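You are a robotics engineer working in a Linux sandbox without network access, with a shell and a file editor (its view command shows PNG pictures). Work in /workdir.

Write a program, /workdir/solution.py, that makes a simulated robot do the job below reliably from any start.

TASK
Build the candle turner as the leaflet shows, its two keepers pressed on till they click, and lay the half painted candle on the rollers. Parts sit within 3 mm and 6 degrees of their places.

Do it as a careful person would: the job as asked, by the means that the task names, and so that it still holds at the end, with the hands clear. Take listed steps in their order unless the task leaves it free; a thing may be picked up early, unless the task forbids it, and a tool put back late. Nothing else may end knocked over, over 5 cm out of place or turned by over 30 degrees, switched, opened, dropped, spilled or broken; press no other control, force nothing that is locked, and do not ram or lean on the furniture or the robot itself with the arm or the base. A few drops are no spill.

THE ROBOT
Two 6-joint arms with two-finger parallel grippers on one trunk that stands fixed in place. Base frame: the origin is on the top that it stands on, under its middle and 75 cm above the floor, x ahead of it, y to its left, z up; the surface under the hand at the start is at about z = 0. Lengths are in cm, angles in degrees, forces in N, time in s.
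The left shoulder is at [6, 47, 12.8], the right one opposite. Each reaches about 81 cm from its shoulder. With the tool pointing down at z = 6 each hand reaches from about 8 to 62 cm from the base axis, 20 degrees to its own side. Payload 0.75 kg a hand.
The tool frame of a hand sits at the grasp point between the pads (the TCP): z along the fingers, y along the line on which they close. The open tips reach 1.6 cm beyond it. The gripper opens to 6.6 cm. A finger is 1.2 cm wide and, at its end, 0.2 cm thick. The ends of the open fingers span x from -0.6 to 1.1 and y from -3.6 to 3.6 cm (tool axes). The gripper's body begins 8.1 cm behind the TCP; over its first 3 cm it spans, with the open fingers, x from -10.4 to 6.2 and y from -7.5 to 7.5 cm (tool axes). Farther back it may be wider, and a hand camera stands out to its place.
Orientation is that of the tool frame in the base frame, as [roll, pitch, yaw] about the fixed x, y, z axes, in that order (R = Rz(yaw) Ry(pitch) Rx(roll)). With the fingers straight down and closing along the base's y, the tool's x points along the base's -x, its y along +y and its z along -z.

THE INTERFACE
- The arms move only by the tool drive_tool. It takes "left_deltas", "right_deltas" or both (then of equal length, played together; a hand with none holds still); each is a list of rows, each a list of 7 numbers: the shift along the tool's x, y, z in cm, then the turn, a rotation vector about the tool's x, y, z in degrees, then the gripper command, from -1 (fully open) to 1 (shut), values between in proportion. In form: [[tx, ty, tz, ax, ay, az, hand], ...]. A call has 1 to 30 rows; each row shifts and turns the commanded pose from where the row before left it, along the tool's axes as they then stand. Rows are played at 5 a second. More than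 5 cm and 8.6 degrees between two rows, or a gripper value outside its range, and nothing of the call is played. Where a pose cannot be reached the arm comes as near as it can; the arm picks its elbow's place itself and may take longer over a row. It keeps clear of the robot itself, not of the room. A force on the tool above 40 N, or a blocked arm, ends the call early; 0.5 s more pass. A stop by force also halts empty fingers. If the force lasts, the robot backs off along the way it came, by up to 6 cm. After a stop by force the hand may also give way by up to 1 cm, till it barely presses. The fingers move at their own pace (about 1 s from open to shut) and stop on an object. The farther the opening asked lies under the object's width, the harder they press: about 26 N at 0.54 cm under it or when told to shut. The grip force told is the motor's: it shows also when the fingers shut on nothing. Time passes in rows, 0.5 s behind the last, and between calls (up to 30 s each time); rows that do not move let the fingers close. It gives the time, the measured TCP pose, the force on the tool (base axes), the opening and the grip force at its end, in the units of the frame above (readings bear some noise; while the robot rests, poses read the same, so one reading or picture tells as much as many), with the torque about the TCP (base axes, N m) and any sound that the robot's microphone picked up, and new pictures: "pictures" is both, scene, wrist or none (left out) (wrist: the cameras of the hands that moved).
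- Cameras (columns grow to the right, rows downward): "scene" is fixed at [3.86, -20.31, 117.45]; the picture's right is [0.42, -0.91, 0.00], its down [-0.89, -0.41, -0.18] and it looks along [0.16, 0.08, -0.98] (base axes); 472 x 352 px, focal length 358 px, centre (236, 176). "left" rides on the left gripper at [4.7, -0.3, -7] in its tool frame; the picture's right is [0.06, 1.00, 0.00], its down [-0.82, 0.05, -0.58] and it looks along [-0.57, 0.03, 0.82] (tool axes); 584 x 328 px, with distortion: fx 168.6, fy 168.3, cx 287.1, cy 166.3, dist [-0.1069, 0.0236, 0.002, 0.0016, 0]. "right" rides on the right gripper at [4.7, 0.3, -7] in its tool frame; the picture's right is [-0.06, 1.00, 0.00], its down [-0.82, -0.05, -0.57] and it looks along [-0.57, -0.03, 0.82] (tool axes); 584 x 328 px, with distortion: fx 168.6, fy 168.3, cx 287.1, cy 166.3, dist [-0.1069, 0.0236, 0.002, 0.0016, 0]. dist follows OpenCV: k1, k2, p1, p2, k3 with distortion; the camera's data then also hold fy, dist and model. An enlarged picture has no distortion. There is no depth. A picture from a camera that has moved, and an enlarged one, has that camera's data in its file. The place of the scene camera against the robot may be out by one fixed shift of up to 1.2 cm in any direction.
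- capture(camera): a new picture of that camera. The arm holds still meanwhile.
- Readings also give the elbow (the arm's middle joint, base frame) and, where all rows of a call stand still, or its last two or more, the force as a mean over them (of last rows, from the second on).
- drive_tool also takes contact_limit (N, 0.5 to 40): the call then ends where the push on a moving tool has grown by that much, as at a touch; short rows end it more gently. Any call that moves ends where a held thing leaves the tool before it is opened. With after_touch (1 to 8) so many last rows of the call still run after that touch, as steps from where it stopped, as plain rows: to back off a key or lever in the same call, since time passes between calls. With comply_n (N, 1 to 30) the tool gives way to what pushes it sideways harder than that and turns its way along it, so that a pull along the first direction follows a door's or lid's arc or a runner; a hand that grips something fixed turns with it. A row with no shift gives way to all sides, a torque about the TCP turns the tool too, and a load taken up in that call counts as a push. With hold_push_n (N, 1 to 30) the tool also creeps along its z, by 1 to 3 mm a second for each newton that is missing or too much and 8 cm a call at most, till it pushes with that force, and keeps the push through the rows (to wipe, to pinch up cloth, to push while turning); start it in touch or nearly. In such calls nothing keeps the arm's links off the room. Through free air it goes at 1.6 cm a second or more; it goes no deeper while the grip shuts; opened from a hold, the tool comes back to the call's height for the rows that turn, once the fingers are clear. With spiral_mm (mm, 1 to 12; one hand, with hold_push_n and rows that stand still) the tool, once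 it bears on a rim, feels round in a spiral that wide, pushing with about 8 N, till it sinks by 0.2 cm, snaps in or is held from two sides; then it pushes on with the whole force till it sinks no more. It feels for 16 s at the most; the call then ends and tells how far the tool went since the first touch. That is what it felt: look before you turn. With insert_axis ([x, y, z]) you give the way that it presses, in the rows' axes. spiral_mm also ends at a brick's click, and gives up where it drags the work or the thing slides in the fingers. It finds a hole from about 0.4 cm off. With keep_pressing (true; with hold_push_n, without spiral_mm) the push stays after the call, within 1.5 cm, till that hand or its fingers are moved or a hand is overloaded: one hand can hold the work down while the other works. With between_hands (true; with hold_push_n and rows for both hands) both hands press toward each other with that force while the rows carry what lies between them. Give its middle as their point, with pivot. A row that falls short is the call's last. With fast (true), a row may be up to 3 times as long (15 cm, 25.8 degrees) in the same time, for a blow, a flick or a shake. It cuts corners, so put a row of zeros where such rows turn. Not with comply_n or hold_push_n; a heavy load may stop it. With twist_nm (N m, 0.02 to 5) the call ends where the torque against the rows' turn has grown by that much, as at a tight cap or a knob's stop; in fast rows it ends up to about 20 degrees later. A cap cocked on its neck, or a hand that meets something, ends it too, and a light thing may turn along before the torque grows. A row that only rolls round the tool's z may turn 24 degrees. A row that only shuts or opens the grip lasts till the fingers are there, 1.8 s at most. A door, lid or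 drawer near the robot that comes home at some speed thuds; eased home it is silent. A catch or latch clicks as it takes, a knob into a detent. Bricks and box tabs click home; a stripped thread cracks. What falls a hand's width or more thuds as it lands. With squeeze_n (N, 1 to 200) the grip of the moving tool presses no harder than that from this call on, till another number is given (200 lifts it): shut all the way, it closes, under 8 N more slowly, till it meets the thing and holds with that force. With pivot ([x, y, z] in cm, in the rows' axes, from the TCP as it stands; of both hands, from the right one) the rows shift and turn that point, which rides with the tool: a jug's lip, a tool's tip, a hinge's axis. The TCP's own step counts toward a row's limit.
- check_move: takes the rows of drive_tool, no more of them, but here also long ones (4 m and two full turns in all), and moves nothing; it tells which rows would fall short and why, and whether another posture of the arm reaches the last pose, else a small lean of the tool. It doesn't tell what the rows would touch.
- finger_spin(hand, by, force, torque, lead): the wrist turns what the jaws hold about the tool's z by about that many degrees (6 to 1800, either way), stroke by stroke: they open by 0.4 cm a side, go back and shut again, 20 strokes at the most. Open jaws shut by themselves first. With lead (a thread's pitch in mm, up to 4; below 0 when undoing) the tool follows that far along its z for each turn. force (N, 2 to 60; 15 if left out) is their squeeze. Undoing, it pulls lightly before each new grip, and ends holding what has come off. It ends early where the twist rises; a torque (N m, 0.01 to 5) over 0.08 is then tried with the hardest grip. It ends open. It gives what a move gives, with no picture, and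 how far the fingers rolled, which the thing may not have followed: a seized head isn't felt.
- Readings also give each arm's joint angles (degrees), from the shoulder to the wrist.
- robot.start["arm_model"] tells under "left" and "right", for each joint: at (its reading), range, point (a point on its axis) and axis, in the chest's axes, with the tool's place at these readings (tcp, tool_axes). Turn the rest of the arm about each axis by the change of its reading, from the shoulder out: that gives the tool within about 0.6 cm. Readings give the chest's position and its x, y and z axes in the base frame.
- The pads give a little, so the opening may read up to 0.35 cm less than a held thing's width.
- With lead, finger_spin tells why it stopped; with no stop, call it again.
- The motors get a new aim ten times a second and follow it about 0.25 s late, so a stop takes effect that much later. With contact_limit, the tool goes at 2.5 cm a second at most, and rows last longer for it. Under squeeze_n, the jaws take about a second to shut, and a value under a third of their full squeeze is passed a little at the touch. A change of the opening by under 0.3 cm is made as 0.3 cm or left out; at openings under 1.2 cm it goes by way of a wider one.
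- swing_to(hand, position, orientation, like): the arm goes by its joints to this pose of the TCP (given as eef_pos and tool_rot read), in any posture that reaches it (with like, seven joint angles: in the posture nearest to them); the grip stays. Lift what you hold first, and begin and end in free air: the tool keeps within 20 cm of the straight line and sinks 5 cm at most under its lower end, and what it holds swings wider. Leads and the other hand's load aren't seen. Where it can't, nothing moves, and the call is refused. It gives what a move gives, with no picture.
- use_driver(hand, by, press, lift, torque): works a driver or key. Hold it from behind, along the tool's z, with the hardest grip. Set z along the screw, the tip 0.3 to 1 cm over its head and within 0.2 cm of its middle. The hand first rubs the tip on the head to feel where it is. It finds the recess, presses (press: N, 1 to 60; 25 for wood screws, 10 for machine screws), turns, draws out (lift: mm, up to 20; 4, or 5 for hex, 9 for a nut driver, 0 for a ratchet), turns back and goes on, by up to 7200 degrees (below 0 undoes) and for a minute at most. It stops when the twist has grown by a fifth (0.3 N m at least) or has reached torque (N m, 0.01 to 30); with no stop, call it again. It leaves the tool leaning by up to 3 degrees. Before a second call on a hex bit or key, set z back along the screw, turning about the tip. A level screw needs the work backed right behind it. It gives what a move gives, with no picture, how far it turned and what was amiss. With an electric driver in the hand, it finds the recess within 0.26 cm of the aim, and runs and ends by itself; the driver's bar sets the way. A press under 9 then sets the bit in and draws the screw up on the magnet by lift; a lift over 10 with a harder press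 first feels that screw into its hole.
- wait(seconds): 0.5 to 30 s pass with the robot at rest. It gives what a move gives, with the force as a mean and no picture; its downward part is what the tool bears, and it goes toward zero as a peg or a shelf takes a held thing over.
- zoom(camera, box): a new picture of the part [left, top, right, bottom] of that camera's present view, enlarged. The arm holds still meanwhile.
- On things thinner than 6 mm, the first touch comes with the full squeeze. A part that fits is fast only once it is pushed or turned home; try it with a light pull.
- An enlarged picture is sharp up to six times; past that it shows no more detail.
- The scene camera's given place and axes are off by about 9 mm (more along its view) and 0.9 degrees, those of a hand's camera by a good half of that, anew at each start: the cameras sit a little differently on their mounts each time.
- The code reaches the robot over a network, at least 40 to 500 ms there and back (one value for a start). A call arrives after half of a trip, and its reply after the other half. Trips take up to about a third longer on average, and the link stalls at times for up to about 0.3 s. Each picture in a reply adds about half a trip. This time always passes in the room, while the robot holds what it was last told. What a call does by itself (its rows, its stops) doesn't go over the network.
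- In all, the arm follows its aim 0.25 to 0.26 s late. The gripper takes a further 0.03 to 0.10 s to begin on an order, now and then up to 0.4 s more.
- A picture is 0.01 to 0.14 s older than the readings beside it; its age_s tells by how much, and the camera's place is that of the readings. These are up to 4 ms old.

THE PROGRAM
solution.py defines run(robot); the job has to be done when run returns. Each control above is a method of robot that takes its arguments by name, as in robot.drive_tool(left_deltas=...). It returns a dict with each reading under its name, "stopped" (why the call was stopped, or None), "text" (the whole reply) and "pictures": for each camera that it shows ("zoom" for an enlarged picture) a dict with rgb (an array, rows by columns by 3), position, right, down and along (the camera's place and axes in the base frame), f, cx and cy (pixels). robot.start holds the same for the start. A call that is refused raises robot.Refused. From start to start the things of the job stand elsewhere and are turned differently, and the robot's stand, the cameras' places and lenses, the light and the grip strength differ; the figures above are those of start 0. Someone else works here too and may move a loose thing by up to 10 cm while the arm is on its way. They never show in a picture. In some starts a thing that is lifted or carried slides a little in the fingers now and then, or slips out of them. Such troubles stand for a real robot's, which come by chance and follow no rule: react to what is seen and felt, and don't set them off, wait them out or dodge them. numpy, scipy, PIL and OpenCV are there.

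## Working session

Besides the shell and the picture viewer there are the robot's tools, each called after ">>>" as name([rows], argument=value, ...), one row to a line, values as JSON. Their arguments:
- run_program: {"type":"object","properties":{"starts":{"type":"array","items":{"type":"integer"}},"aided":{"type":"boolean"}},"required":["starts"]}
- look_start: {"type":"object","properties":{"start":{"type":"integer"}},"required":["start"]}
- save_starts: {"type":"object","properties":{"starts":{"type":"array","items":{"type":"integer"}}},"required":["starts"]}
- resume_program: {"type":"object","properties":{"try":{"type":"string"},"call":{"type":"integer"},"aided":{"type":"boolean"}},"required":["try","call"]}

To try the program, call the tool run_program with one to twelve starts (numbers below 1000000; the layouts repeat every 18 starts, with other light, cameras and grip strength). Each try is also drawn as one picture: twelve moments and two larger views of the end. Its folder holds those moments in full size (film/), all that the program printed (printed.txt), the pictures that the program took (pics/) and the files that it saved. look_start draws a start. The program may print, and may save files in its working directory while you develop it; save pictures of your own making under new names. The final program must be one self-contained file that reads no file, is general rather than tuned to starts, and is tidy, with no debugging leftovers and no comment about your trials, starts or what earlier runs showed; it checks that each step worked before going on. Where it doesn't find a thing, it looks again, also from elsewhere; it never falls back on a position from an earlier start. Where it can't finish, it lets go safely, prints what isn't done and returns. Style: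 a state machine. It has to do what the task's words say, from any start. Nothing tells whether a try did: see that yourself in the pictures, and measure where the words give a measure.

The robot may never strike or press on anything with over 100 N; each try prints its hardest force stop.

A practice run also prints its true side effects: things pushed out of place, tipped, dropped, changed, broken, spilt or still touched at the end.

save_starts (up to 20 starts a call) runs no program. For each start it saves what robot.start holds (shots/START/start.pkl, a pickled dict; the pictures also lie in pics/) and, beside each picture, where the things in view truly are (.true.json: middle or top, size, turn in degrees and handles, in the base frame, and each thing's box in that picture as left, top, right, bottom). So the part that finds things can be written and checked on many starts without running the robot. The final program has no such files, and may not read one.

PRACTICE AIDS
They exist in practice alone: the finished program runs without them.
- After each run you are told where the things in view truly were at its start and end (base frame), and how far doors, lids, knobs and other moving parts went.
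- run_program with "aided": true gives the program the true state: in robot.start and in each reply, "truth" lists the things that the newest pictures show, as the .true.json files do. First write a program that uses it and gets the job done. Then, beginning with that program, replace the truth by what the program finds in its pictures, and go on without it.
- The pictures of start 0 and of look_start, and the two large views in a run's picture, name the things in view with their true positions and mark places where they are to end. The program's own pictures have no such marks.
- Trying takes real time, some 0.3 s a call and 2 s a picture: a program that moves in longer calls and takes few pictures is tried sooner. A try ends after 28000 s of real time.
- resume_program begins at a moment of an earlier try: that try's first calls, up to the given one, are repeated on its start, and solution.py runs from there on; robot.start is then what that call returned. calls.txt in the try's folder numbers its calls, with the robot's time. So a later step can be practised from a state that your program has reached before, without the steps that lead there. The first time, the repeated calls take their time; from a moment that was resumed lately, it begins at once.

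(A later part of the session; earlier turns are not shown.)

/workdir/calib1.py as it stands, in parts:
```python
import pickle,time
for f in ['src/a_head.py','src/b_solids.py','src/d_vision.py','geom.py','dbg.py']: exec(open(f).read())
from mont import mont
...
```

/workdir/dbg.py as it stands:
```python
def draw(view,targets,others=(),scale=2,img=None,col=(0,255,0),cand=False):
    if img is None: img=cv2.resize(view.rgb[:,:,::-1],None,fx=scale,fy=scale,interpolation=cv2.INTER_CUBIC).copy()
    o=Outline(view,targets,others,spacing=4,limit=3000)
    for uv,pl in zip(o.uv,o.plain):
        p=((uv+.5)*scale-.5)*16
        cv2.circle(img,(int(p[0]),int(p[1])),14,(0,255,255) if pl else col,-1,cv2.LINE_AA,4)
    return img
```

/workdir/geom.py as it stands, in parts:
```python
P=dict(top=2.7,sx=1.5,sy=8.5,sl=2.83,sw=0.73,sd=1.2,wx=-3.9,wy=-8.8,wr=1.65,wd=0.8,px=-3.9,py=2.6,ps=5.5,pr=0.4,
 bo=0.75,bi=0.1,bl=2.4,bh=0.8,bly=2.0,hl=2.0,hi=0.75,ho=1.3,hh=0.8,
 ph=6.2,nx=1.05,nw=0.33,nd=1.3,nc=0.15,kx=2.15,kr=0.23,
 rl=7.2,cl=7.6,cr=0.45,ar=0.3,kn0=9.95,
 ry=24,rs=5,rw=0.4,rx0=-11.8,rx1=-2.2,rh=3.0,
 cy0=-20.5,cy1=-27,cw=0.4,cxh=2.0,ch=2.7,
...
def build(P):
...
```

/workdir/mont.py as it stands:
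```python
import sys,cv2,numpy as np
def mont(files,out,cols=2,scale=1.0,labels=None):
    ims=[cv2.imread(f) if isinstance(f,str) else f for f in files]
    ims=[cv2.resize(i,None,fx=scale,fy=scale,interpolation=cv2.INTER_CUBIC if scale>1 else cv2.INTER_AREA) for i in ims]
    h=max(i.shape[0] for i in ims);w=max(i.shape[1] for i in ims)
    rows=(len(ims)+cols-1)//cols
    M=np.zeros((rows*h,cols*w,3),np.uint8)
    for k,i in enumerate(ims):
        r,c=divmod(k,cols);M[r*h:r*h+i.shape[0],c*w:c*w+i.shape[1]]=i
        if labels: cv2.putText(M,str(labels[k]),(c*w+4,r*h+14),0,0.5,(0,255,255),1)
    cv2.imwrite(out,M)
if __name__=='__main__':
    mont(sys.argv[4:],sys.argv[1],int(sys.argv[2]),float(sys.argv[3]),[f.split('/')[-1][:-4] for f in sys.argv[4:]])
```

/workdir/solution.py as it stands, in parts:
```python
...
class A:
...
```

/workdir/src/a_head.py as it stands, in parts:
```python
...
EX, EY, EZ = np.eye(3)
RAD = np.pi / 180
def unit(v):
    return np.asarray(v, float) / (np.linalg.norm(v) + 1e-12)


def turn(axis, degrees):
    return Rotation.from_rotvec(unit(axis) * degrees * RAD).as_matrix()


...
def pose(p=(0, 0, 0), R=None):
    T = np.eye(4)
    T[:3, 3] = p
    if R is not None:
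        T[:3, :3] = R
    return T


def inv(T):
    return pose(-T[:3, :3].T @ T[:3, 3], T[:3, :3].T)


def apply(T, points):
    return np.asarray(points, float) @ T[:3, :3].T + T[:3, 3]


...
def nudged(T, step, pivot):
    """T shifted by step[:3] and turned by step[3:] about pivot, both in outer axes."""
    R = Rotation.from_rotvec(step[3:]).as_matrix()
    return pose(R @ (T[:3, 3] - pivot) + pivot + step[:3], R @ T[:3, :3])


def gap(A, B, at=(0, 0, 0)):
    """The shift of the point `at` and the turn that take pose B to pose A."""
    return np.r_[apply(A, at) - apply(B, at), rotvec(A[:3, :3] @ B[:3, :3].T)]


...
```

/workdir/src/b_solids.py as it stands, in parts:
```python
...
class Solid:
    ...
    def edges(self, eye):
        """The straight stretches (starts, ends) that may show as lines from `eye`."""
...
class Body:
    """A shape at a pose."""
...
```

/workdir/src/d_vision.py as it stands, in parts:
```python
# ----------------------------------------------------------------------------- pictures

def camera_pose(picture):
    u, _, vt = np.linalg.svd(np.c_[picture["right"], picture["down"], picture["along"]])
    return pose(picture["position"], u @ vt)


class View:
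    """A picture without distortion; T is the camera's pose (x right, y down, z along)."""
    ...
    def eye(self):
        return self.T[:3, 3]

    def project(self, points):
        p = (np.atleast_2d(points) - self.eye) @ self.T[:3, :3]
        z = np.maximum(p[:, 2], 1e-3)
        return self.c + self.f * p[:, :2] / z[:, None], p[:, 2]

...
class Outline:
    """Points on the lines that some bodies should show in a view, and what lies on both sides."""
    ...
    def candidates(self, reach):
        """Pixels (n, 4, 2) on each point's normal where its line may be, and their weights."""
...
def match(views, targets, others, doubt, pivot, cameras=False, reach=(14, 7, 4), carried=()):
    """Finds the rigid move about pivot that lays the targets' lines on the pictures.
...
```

View /workdir/tmp/a.png

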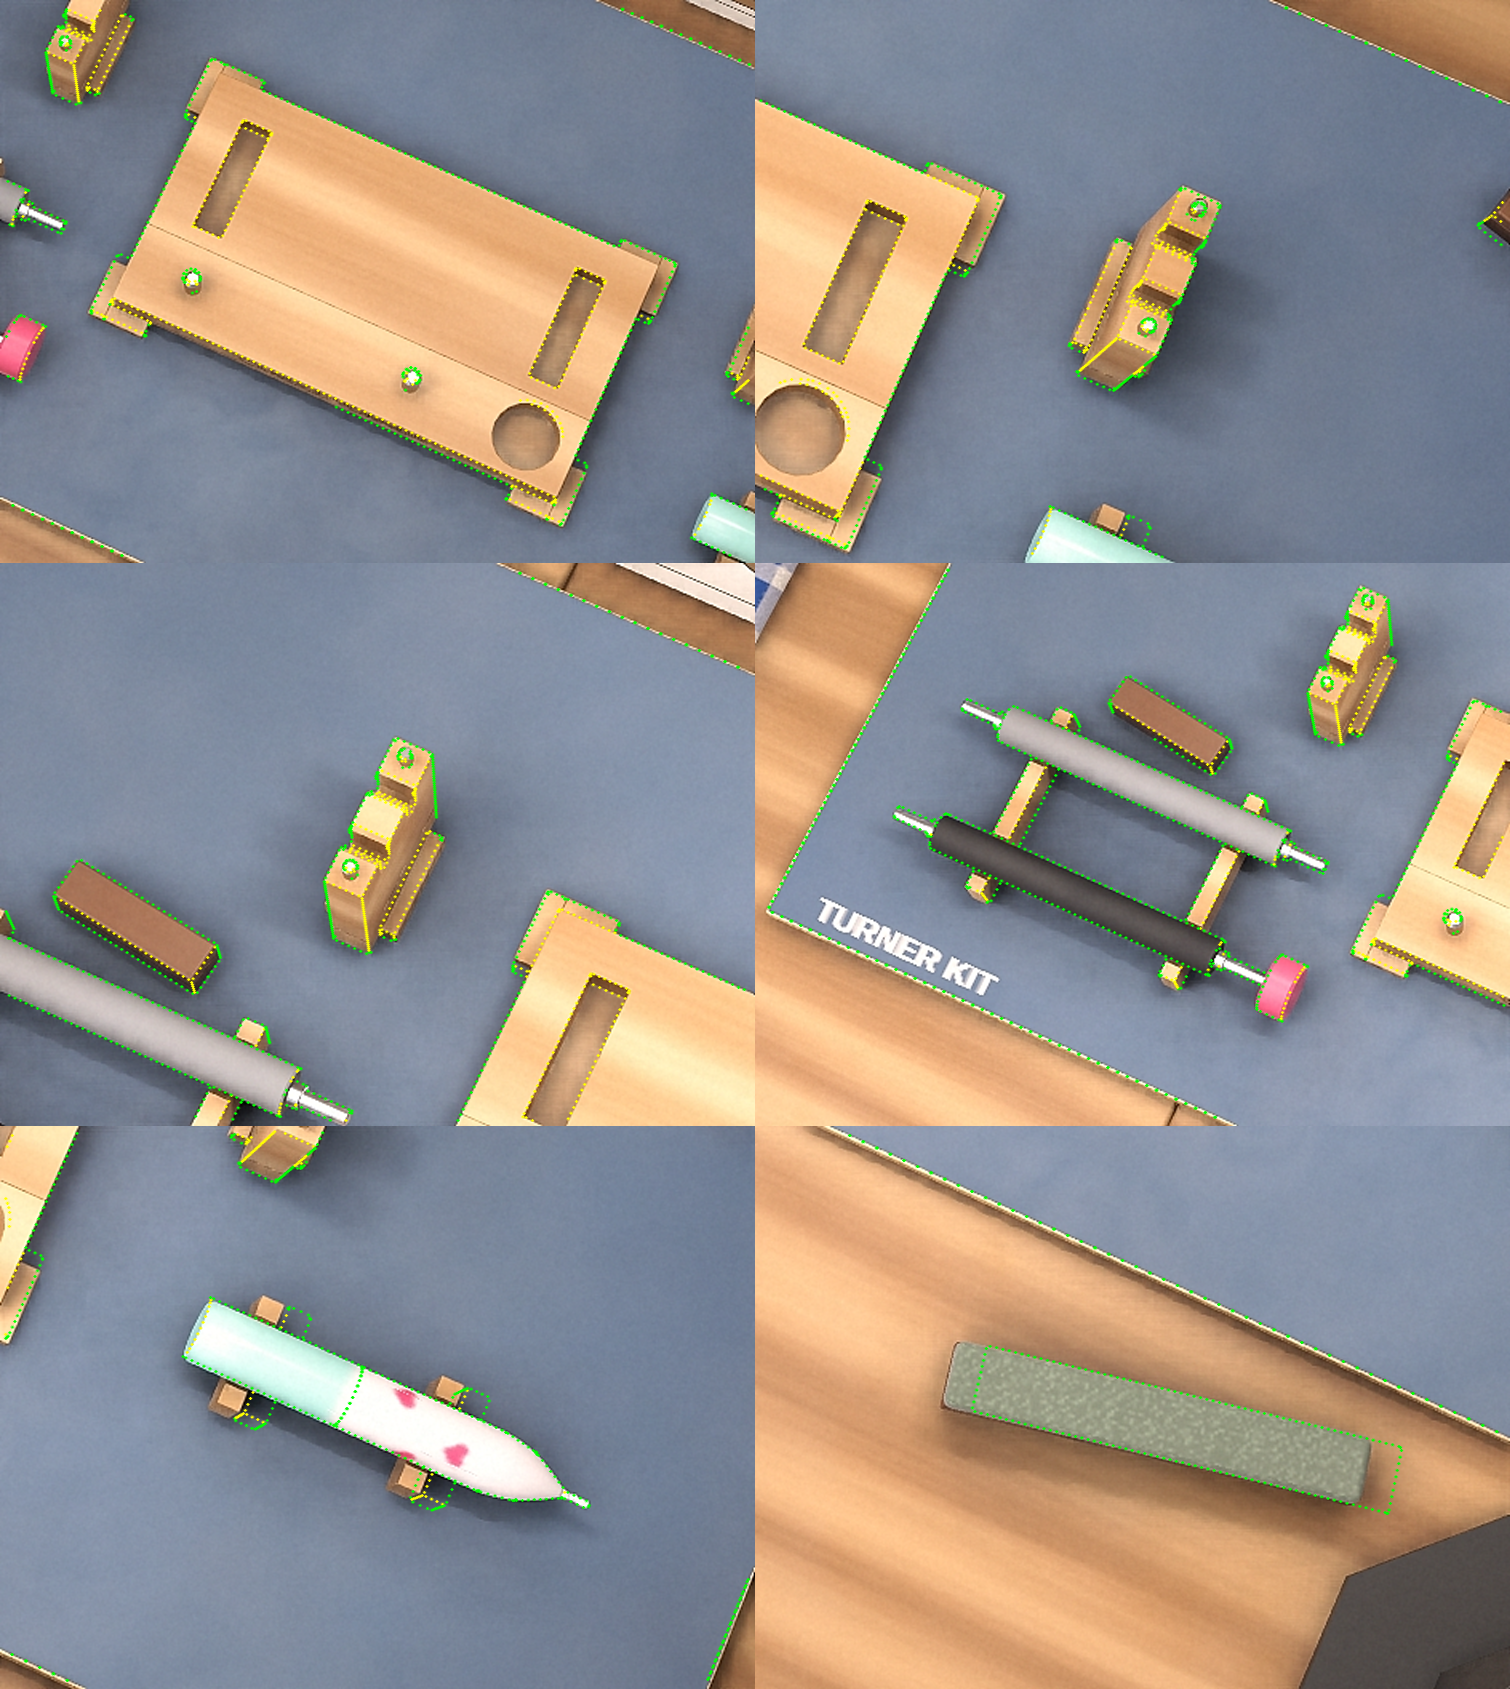

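```bash
cd /workdir; cat > calib2.py <<'E'
import pickle,time,json
for f in ['src/a_head.py','src/b_solids.py','src/d_vision.py','geom.py','dbg.py']: exec(open(f).read())
from mont import mont
B=np.array([33,-16.5,0])
P.update(cy0=-19.5,cy1=-26,pRx=5,pRy=-17.5,pLx=5,pLy=17.5,plx=29,ply=7.5,plz=3.05,drx=23,dry=8,drz=3.05,cax=29,cay=-41.1,caz=2.8,kLx=32.5,kLy=8,kLa=82,kRx=46,kRy=-47,kRa=75,rex=12.1,rey=-28.9,rea=11,pox=11.4,poy=-6.9,plt=0,drt=0,cat=0)
def world(P):
    S=build(P);g=type('G',(),P)
    return [Body(S['kit'],pose(B)),Body(S['post'],pose(B+[g.pRx,g.pRy,.9])),Body(S['post'],pose(B+[g.pLx,g.pLy,.9])),
    Body(S['plain'],pose([g.plx,g.ply,g.plz],turn(EX,g.plt))),Body(S['drive'],pose([g.drx,g.dry,g.drz],turn(EX,g.drt))),Body(S['candle'],pose([g.cax,g.cay,g.caz],turn(EX,g.cat))),
    Body(S['keeper'],pose([g.kLx,g.kLy,.9],turn(EZ,g.kLa))),Body(S['keeper'],pose([g.kRx,g.kRy,.9],turn(EZ,g.kRa))),Body(S['rest'],pose([g.rex,g.rey,0],turn(EZ,g.rea))),Body(S['pot'],pose([g.pox,g.poy,0]))]
views=[];grp=[];tags=[]
W=world(P);n=1
for run in ['005','004']:
  for e in pickle.load(open(f'runs/{run}_start0/log.pkl','rb')):
    if 'zoom' in e['reply'].get('pictures',{}):
        v=View(e['reply']['pictures']['zoom']);v.T0=v.T.copy()
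        if e['hand']=='scene': views.append(v);grp.append(0);tags.append(e['tag']);continue
        if e['reply']['pictures']['zoom']['f']>480 and run=='004': continue
        piv=v.eye+v.T[:3,2]*8
        v.T=nudged(v.T,np.array([.5,-.3,0,1.5*RAD,1.2*RAD,0]),v.eye)
        f=match([v],W,[],[.5,.5,.5]+[2*RAD]*3,piv,True,reach=(30,14,7,4))
        v.T=inv(f.move)@v.T;views.append(v);grp.append(n);n+=1;tags.append(e['tag'])
sv=[v for v,g in zip(views,grp) if g==0]
f=match(sv,W,[],[1,1,1]+[1*RAD]*3,B,True,reach=(50,25,14,7,4))
for v in sv: v.T=inv(f.move)@v.T
keys=list(P);P0=dict(P)
def pts(W,v,src):
    out=np.zeros((len(src),3))
    key=src[:,0]*1000+src[:,1]
    for k in np.unique(key):
        m=key==k;b=W[int(k//1000)];a,e=b.shape.solids[int(k%1000)].edges(apply(inv(b.T),v.eye))
        i=src[m,2].astype(int);out[m]=apply(b.T,a[i]+(e[i]-a[i])*src[m,3:4])
    return out
for it,r in enumerate([18,14,10,8,6,5,4,4]):
    W=world(P);Wd=[world({**P,k:P[k]+0.01}) for k in keys]
    N=len(keys)+6*n;H=np.zeros((N,N));g=np.zeros(N)
    for i,k in enumerate(keys):
        w=1/(3 if k in('kLa','kRa','rea','plt','drt','cat') else .5)**2;H[i,i]+=w;g[i]+=w*(P0[k]-P[k])
    H[len(keys):,len(keys):]+=np.eye(6*n)*np.tile([2,2,2,1000,1000,1000],n)
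    fs=[]
    for v,gi in zip(views,grp):
        o=Outline(v,W,[],limit=1200);pix,wt=o.candidates(r)
        miss=((pix-o.uv[:,None])*o.across[:,None]).sum(-1);wt=wt/(1+(miss/(.4*r))**2)**2
        k=np.arange(len(o));b=wt.argmax(1);miss=miss[k,b];wt=np.minimum(2*wt[k,b],1)/(1+np.bincount(o.line)[o.line]/10)
        fs.append(((wt>.05)&(abs(miss)<1)).mean())
        J=np.zeros((len(o),N));u0=v.project(o.points)[0]
        for i,w in enumerate(Wd): J[:,i]=((v.project(pts(w,v,o.source))[0]-u0)*o.across).sum(1)/.01
        for j in range(6):
            d=np.zeros(6);d[j]=1e-4;J[:,len(keys)+6*gi+j]=((v.project(apply(nudged(np.eye(4),d,v.eye),o.points))[0]-u0)*o.across).sum(1)/1e-4
        H+=J.T@(J*wt[:,None]);g+=J.T@(wt*miss)
    d=np.linalg.solve(H,g)
    for i,k in enumerate(keys):P[k]+=d[i]
    for v,gi in zip(views,grp): v.T=inv(nudged(np.eye(4),d[len(keys)+6*gi:][:6],v.eye))@v.T
    print(it,np.mean(fs),flush=True)
sd=np.sqrt(np.diag(np.linalg.inv(H)))
print(', '.join('%s=%.3f(%d)'%(k,P[k],sd[i]*1000) for i,k in enumerate(keys)))
for v,t,f in zip(views,tags,fs): print(t,'%.2f'%f,gap(v.T,v.T0)[:3].round(2),(gap(v.T,v.T0)[3:]/RAD).round(1))
pickle.dump((P,[v.T for v in views]),open('tmp/calib2.pkl','wb'))
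W=world(P)
for j,ii in enumerate([(7,8,9,10,12,14),(15,16,17,18,20,21)]): mont([draw(views[i],W,scale=1.6) for i in ii],'tmp/%s.png'%'ab'[j],2)
E
time python3 calib2.py
```

```text
0 0.4874288123071392
1 0.5889874830234807
2 0.6139511616735396
3 0.6202892598745985
4 0.6172303940960815
5 0.6169441060679786
6 0.6109959257603433
7 0.613572359628788
top=2.681(7), sx=1.501(5), sy=8.511(4), sl=2.829(4), sw=0.737(3), sd=1.169(11), wx=-4.011(5), wy=-8.810(6), wr=1.558(3), wd=1.192(19), px=-4.005(5), py=2.499(5), ps=5.512(5), pr=0.395(2), bo=0.889(4), bi=0.127(8), bl=2.191(12), bh=0.475(10), bly=1.884(14), hl=1.993(8), hi=0.806(10), ho=1.384(7), hh=0.764(11), ph=6.128(7), nx=1.094(2), nw=0.325(2), nd=1.344(12), nc=0.013(4), kx=2.200(4), kr=0.241(2), rl=7.149(11), cl=7.599(22), cr=0.323(10), ar=0.244(6), kn0=9.912(22), ry=24.065(16), rs=5.024(10), rw=0.401(8), rx0=-11.840(16), rx1=-2.211(14), rh=2.879(17), cy0=-19.534(10), cy1=-26.079(15), cw=0.392(6), cxh=2.003(6), ch=2.567(16), lid=2.704(8), potr=1.409(15), resth=1.911(82), mintl=1.925(12), pRx=5.000(7), pRy=-17.533(7), pLx=5.013(9), pLy=17.544(9), plx=29.049(8), ply=7.526(15), plz=3.017(25), drx=22.953(9), dry=8.048(13), drz=2.994(23), cax=28.941(6), cay=-41.130(9), caz=2.745(17), kLx=32.479(13), kLy=8.059(17), kLa=81.927(296), kRx=46.003(32), kRy=-47.001(28), kRa=74.672(323), rex=11.946(19), rey=-28.894(28), rea=11.437(183), pox=11.286(13), poy=-6.903(17), plt=-0.061(175), drt=0.273(134), cat=-0.393(159)
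base 0.70 [ 0.01  0.27 -0.76] [ 0.1 -0.1 -0.2]
postR 0.75 [ 0.01  0.27 -0.76] [ 0.1 -0.1 -0.2]
postL 0.67 [ 0.01  0.27 -0.76] [ 0.1 -0.1 -0.2]
roll 0.68 [ 0.01  0.27 -0.76] [ 0.1 -0.1 -0.2]
candle 0.70 [ 0.01  0.27 -0.76] [ 0.1 -0.1 -0.2]
rest 0.34 [ 0.01  0.27 -0.76] [ 0.1 -0.1 -0.2]
pot 0.30 [ 0.01  0.27 -0.76] [ 0.1 -0.1 -0.2]
post90 0.54 [0.57 0.23 0.41] [ 2.7 -1.9 -1.1]
post90 0.65 [ 0.07 -0.01 -0.53] [2.4 1.7 0.1]
post0 0.74 [ 0.49 -0.59 -0.06] [ 0.1  0.9 -1.2]
candle 0.66 [ 0.41 -0.18 -0.2 ] [ 2.4  0.5 -0.1]
baseR 0.59 [ 0.51 -0.35 -0.07] [2.1 1.5 0.3]
baseR 0.34 [0.35 0.29 0.16] [ 2.7 -0.1 -0.5]
baseL 0.65 [ 0.59 -0.48  0.06] [1.8 1.8 0.6]
baseF 0.58 [ 0.61 -0.69 -0.02] [-0.9  1.7 -1. ]
rest 0.53 [ 0.65 -0.38  0.29] [1.2 3.8 0.2]
rest 0.26 [0.06 0.62 0.32] [2.7 0.5 0. ]
pot 0.69 [0.42 0.56 0.64] [ 0.2  0.2 -1.2]
knob 0.52 [ 0.63 -0.47  0.17] [1.3 2.  0.8]
roll 0.61 [ 0.72 -0.52  0.22] [1.1 2.1 1.3]
roll 0.68 [0.49 0.26 0.38] [ 1.9  0.6 -0.7]
keeper 0.80 [ 0.52 -0.48  0.21] [ 1.1 -0.1 -0.8]
 0.53 [ 0.58 -0.52  0.03] [1.5 2.  0.8]
 0.50 [ 0.42 -0.48 -0.01] [1.4 1.7 0.7]
 0.55 [ 0.39 -0.48 -0.01] [1.3 1.7 0.8]
 0.51 [ 0.5  -0.47  0.03] [1.3 1.9 0.8]
 0.62 [ 0.52 -0.39  0.01] [1.3 1.8 0.3]
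 0.62 [ 0.51 -0.36 -0.04] [1.5 1.6 0.1]
 0.63 [ 0.56 -0.42  0.06] [1.2 1.9 0.4]
 0.63 [ 0.43 -0.13 -0.13] [1.7 1.8 0.2]
 0.71 [ 0.23 -0.06 -0.25] [2.2 2.1 0.1]
 0.59 [0.28 0.24 0.05] [ 2.1  1.  -0. ]
 0.82 [ 0.57 -0.54 -0.02] [ 0.2  1.8 -0.4]
 0.69 [ 0.38 -0.68  0.03] [1.2 2.  0.3]
 0.70 [ 0.09 -0.73 -0.  ] [1.1 2.3 0.2]
 0.71 [ 0.48 -0.23 -0.12] [1.9 1.2 0.1]
 0.64 [ 0.09  0.14 -0.4 ] [2.7 1.  0.3]
 0.60 [0.42 0.34 0.19] [ 2.8 -1.1 -0.6]
 0.61 [ 0.08  0.13 -0.42] [ 2.8  1.  -0.2]
 0.80 [ 0.43 -0.15 -0.15] [ 2.   0.8 -0.1]
 0.67 [0.33 0.19 0.2 ] [ 1.5  1.4 -0. ]
 0.66 [0.43 0.12 0.24] [1.3 1.4 0.1]
real	0m54.258s
user	1m22.186s
sys	0m0.555s
```

View /workdir/tmp/a.png

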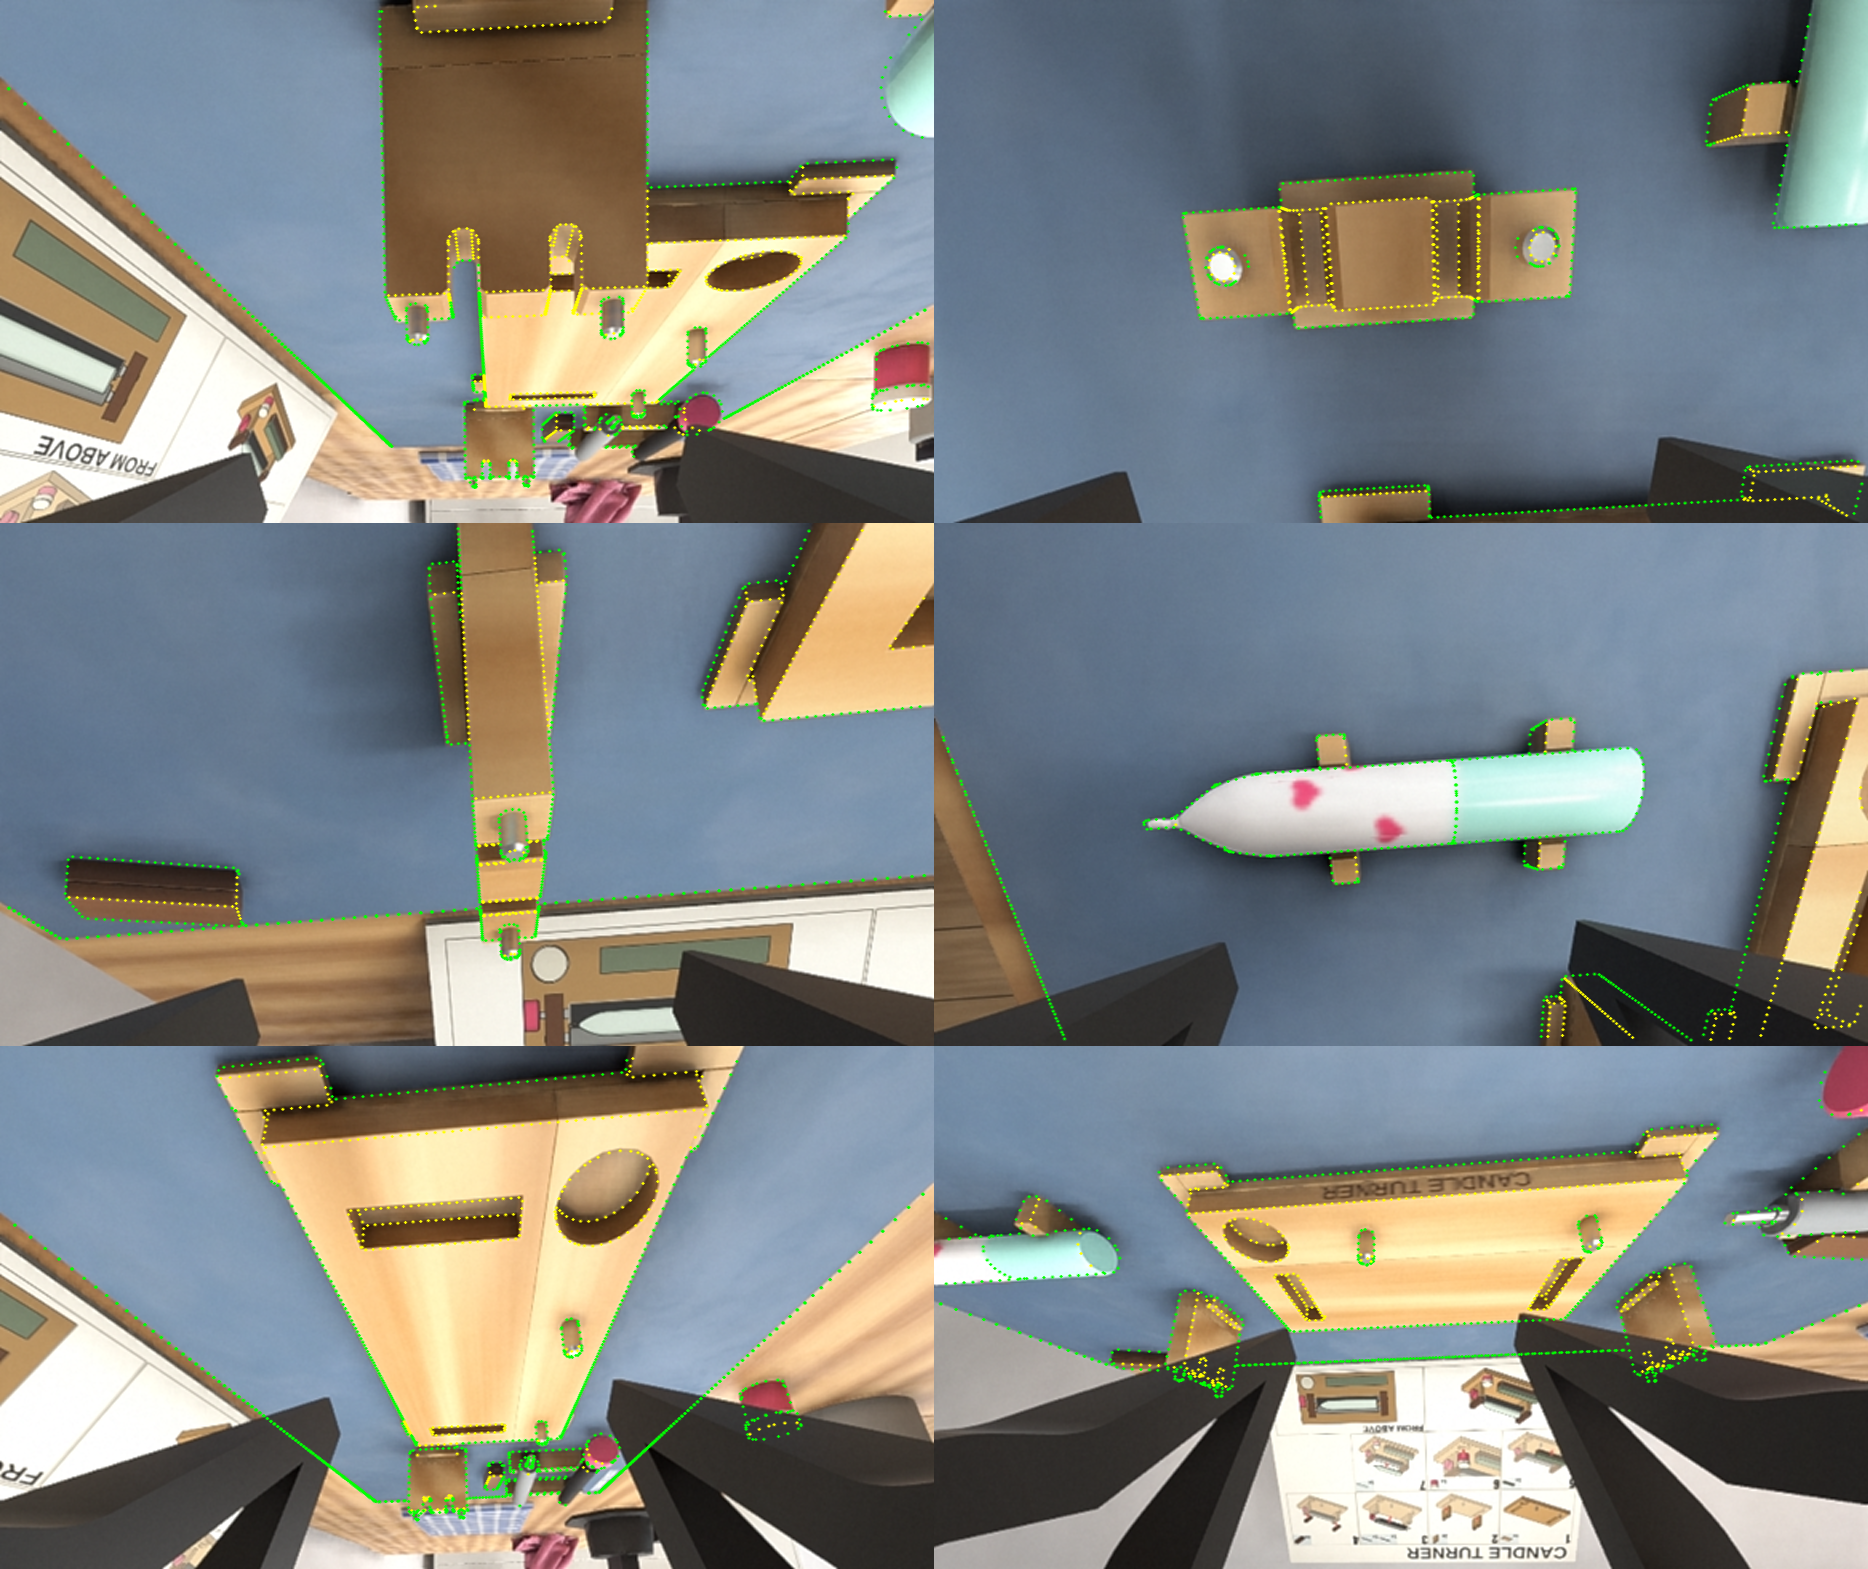

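```bash
cd /workdir
cat > kin1.py <<'E'
import pickle
for f in ['src/a_head.py']: exec(open(f).read())
exec(open('src/b_solids.py').read());exec(open('src/d_vision.py').read())
P,Ts=pickle.load(open('tmp/calib2.pkl','rb'))
st=pickle.load(open('shots/0/start.pkl','rb'))
am=st['arm_model']['right'];ch=np.array(st['chest position'])
J=[0,1,3,4,5,6]
ax=np.array([unit(am['axis'][j]) for j in J]);pt=np.array([am['point'][j] for j in J])+ch;at=np.array(am['at'])[J]
u,_,vt=np.linalg.svd(np.array(am['tool_axes']).T);T0=pose(np.array(am['tcp'])+ch,u@vt)
def fk(q):
    T=np.eye(4);A=[];Pp=[]
    for a,p,d in zip(ax,pt,q-at):
        A.append(T[:3,:3]@a);Pp.append(apply(T,p));R=turn(a,d);T=T@pose(p-R@p,R)
    T=T@T0;A=np.array(A);Pp=np.array(Pp)
    return T,A,Pp
def rd(r,h='right'): return pose(r[h+'_eef_pos'],Rotation.from_euler('xyz',r[h+'_tool_rot'],degrees=True).as_matrix())
D=[];i=0
for run in ['005','004']:
  last=None
  for e in pickle.load(open(f'runs/{run}_start0/log.pkl','rb')):
    if 'cmd' in e: last=e
    if 'zoom' in e['reply'].get('pictures',{}):
        p=e['reply']['pictures']['zoom']
        if e['hand']=='scene': i+=1;continue
        if p['f']>480 and run=='004': continue
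        r=last['reply'];q=np.array(r['right_joint angles'])[J];T,A,Pp=fk(q)
        if last['tag'] not in('rest','pot','keeper'): D.append((q,camera_pose(p),Ts[i],rd(r),last['tag'],np.array(r['right_contact_force']),np.array(r['right_ft_torque'])))
        i+=1
print('fk vs read',np.abs([gap(fk(d[0])[0],d[3]) for d in D]).max(0))
def design(d,mode):
    q,C,Ct,T=d[:4];_,A,Pp=fk(q);c=C[:3,3];R=C[:3,:3]
    Jc=np.r_[np.cross(A,c-Pp).T,A.T]
    cols=[np.r_[np.c_[R,0*R],np.c_[0*R,R]]*([.5]*3+[.6*RAD]*3),Jc*1.5*RAD]
    if 'g' in mode:
        tq=np.array([sum(m*np.cross(x-Pp[j],-EZ)@A[j] for m,x,k in [(.8,(Pp[1]+Pp[2])/2,1),(.7,(Pp[2]+Pp[4])/2,2),(.9,(Pp[4]+T[:3,3])/2,4)] if k>=j) for j in range(6)])
        cols.append(Jc*tq/np.array([1,60,40,8,8,1])*1.5*RAD)
    if 'b' in mode: cols.append(np.r_[np.c_[np.eye(3),np.cross(np.eye(3),c-Pp[1]).T],np.c_[0*R,np.eye(3)]]*([.3]*3+[.3*RAD]*3))
    if 's' in mode: cols+= [Jc*np.sin(q*RAD)*RAD,Jc*np.cos(q*RAD)*RAD]
    if 'f' in mode:
        tau=np.array([np.cross(T[:3,3]-Pp[j],d[5])@A[j]/100+d[6]@A[j] for j in range(6)]);cols.append(Jc*np.tanh(tau/.3)*.3*RAD)
    return np.concatenate(cols,1)
for mode in ['','g','gb','s','gs','gsf','gf']:
    X=np.array([design(d,mode) for d in D]);Y=np.array([gap(d[2],d[1]) for d in D]);w=np.array([1/.05]*3+[1/(.15*RAD)]*3)
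    Xw=(X*w[:,None]).reshape(-1,X.shape[2]);th=np.linalg.solve(Xw.T@Xw+np.eye(X.shape[2]),Xw.T@(Y*w).ravel())
    E=(Y-X@th)*([1]*3+[1/RAD]*3);print(mode,E.std(0).round(3),th.round(1))
    if mode=='g':
        for d,e in zip(D,E):print('   ',d[4],d[0],e.round(2))
E
python3 kin1.py
```

```text
fk vs read [0.06695429 0.04704057 0.05440796 0.00142105 0.00199959 0.00197805]
 [0.09  0.057 0.061 0.144 0.151 0.067] [-0.2  0.3  0.9 -0.7  0.2 -0.1 -0.8 -0.1 -0.   1.7  0.3 -1.4]
g [0.086 0.058 0.047 0.163 0.146 0.069] [-0.2  0.3  0.9 -0.7  0.2 -0.1 -0.8  0.   0.1  1.7  0.3 -1.4  0.  -0.1
 -0.2 -0.1  0.2  0. ]
    post90 [ -14.8    7.2  120.7   53.4   79.1 -129.4] [ 0.06  0.01 -0.08  0.11  0.33  0.22]
    post90 [ 31.5   7.2 103.4  -8.9  74.4 -55.9] [-0.01 -0.02 -0.08  0.16 -0.24  0.12]
    post0 [ 42.8 -23.5 146.  -56.9  35.4  85. ] [ 0.09 -0.   -0.01  0.4  -0.14  0.13]
    candle [ 10.7  -5.4 120.6   1.9  74.3  10.3] [ 0.16 -0.03 -0.02 -0.16  0.09  0.08]
    baseR [34.5 13.2 95.7  5.4 79.2 33.4] [ 0.09  0.03 -0.06 -0.1   0.26  0.1 ]
    baseR [ 17.6  -6.3 127.3  41.4  54.9 -95.9] [ 0.01 -0.12 -0.01  0.07  0.13 -0.02]
    baseL [48.  31.6 66.9  6.9 88.3 47.7] [-0.03  0.04 -0.06 -0.14  0.16 -0.  ]
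    baseF [ 81.1  -2.1 122.3 -46.1  62.1 104.4] [-0.02 -0.09  0.07  0.36  0.04  0.05]
    knob [60.2 39.1 56.9  7.9 89.  59.3] [-0.12  0.01  0.   -0.18  0.03  0.1 ]
    roll [ 63.3  51.6  31.2   6.5 102.6  64.5] [-0.11  0.06  0.01 -0.19  0.08 -0.  ]
    roll [ 50.3   4.7 120.4  59.3  33.4 -84.7] [-0.11 -0.08  0.08  0.01  0.2   0.08]
    over [50.8  7.7 86.5 -0.4 86.9 50.6] [ 0.11 -0.1   0.01  0.06  0.21  0.05]
    grip [51.3  7.9 86.2 -0.5 86.2 51.3] [-0.05 -0.05 -0.04  0.05 -0.13 -0.11]
    grip [51.3  8.  86.3 -0.6 86.1 51.4] [-0.08 -0.05 -0.04 -0.01 -0.16  0.01]
    grip [51.3  8.  86.3 -0.5 86.  51.4] [ 0.03 -0.04 -0.   -0.01  0.08 -0.  ]
    view [0, 0, 12] 0 0 [48.8 12.2 94.8 -0.6 73.2 49. ] [ 0.02  0.01 -0.01 -0.04  0.09  0.05]
    view [0, -6, 12] 0 0 [ 42.8   5.9 104.9  -0.6  70.4  43.1] [ 0.08 -0.02 -0.02 -0.    0.11  0.05]
    view [0, 6, 12] 0 0 [53.6 21.  82.5 -0.6 77.  53.4] [-0.04  0.03 -0.   -0.05  0.08  0.05]
    view [0, 0, 12] 45 0 [48.7 13.6 95.  -0.6 72.9  4. ] [-0.05 -0.02 -0.02  0.03 -0.08  0.01]
    view [0, 0, 12] 90 0 [ 48.6  13.3  95.2  -0.7  72.8 -41.1] [-0.02 -0.13  0.02  0.4   0.   -0.1 ]
    view [0, 0, 12] 90 25 [ 39.6   4.1 111.   23.   52.2 -62.9] [-0.02 -0.03  0.03  0.04 -0.02  0.07]
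    view [0, 0, 12] 0 25 [ 58.7   4.4 109.8 -26.4  55.7  71.5] [ 0.01 -0.01  0.03  0.23  0.13  0.09]
    view [0, 0, 12] -45 0 [49.  11.9 96.  -1.1 72.4 93.9] [ 0.06 -0.05 -0.    0.16  0.19  0.07]
    view [0, 0, 12] -90 0 [ 48.7  12.1  95.7  -0.6  72.6 138.6] [ 0.06 -0.07  0.05  0.2   0.2   0.02]
    view [2, -17.5, 12] 0 0 [ 24.6  -3.  115.2  -0.5  68.4  25. ] [ 0.17  0.03 -0.03 -0.12  0.2   0.11]
    view [5, -17.5, 12] 90 0 [ 22.6   0.8 110.4  -0.5  68.9 -67.2] [ 0.04 -0.02 -0.04  0.21 -0.32  0.2 ]
    view [5, -19.5, 11] 90 40 [  -2.8    1.2  121.    43.4   66.8 -114.2] [ 0.04  0.   -0.07  0.05  0.16  0.04]
    view [-4, -24, 10] 90 0 [ 15.4 -16.2 132.9   0.   63.3 -74.7] [ 0.12 -0.23 -0.    0.33 -0.07  0.01]
    view [-4, -24, 10] 0 0 [ 15.7 -16.5 133.1  -0.3  63.7  15.7] [ 0.18 -0.06 -0.   -0.1   0.13  0.04]
    view [-7, 10, 14] 90 30 [ 57.2   5.3 106.6  21.3  45.1 -44.9] [-0.09 -0.07  0.11  0.11  0.13  0.02]
    view [-7, 20, 12] 90 30 [ 63.9  21.6  87.3  17.   46.  -35.5] [-0.16 -0.07  0.09  0.16  0.01  0.09]
gb [0.034 0.035 0.031 0.077 0.101 0.061] [-0.   0.3  0.9 -0.6  0.1 -0.5 -0.5 -0.1  0.2  1.7  0.3 -1.   0.  -0.
 -0.2 -0.   0.   0.   0.6 -0.8  0.   0.7  0.4 -0.1]
s [0.063 0.064 0.053 0.156 0.148 0.098] [-0.1  0.3  0.9 -0.7  0.2 -0.1 -0.5  0.2 -0.   1.6  0.7 -1.3 -0.2 -0.5
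  0.2  0.1 -0.6  0.  -0.5 -0.4  0.2  0.1 -0.2 -0.1]
gs [0.054 0.066 0.032 0.159 0.132 0.096] [-0.1  0.4  0.9 -0.6  0.2 -0.2 -0.5  1.  -0.2  1.7  0.6 -1.3  0.  -1.7
  0.3  0.  -0.1  0.  -0.2  2.1  0.1  0.1 -0.6  0.  -0.5  0.3  0.3  0.
  0.  -0.1]
gsf [0.053 0.065 0.031 0.158 0.134 0.097] [-0.1  0.4  0.9 -0.7  0.2 -0.2 -0.5  1.  -0.3  1.7  0.6 -1.3  0.  -1.6
  0.4  0.  -0.1  0.  -0.2  2.1  0.1  0.2 -0.6  0.1 -0.5  0.3  0.3  0.
  0.  -0.1 -0.  -0.  -0.1 -0.1  0.   0. ]
gf [0.084 0.058 0.044 0.163 0.15  0.069] [-0.2  0.3  0.9 -0.7  0.2 -0.1 -0.8  0.   0.   1.7  0.3 -1.4  0.  -0.1
 -0.  -0.1  0.2  0.   0.  -0.1  0.  -0.1 -0.  -0.1]
```

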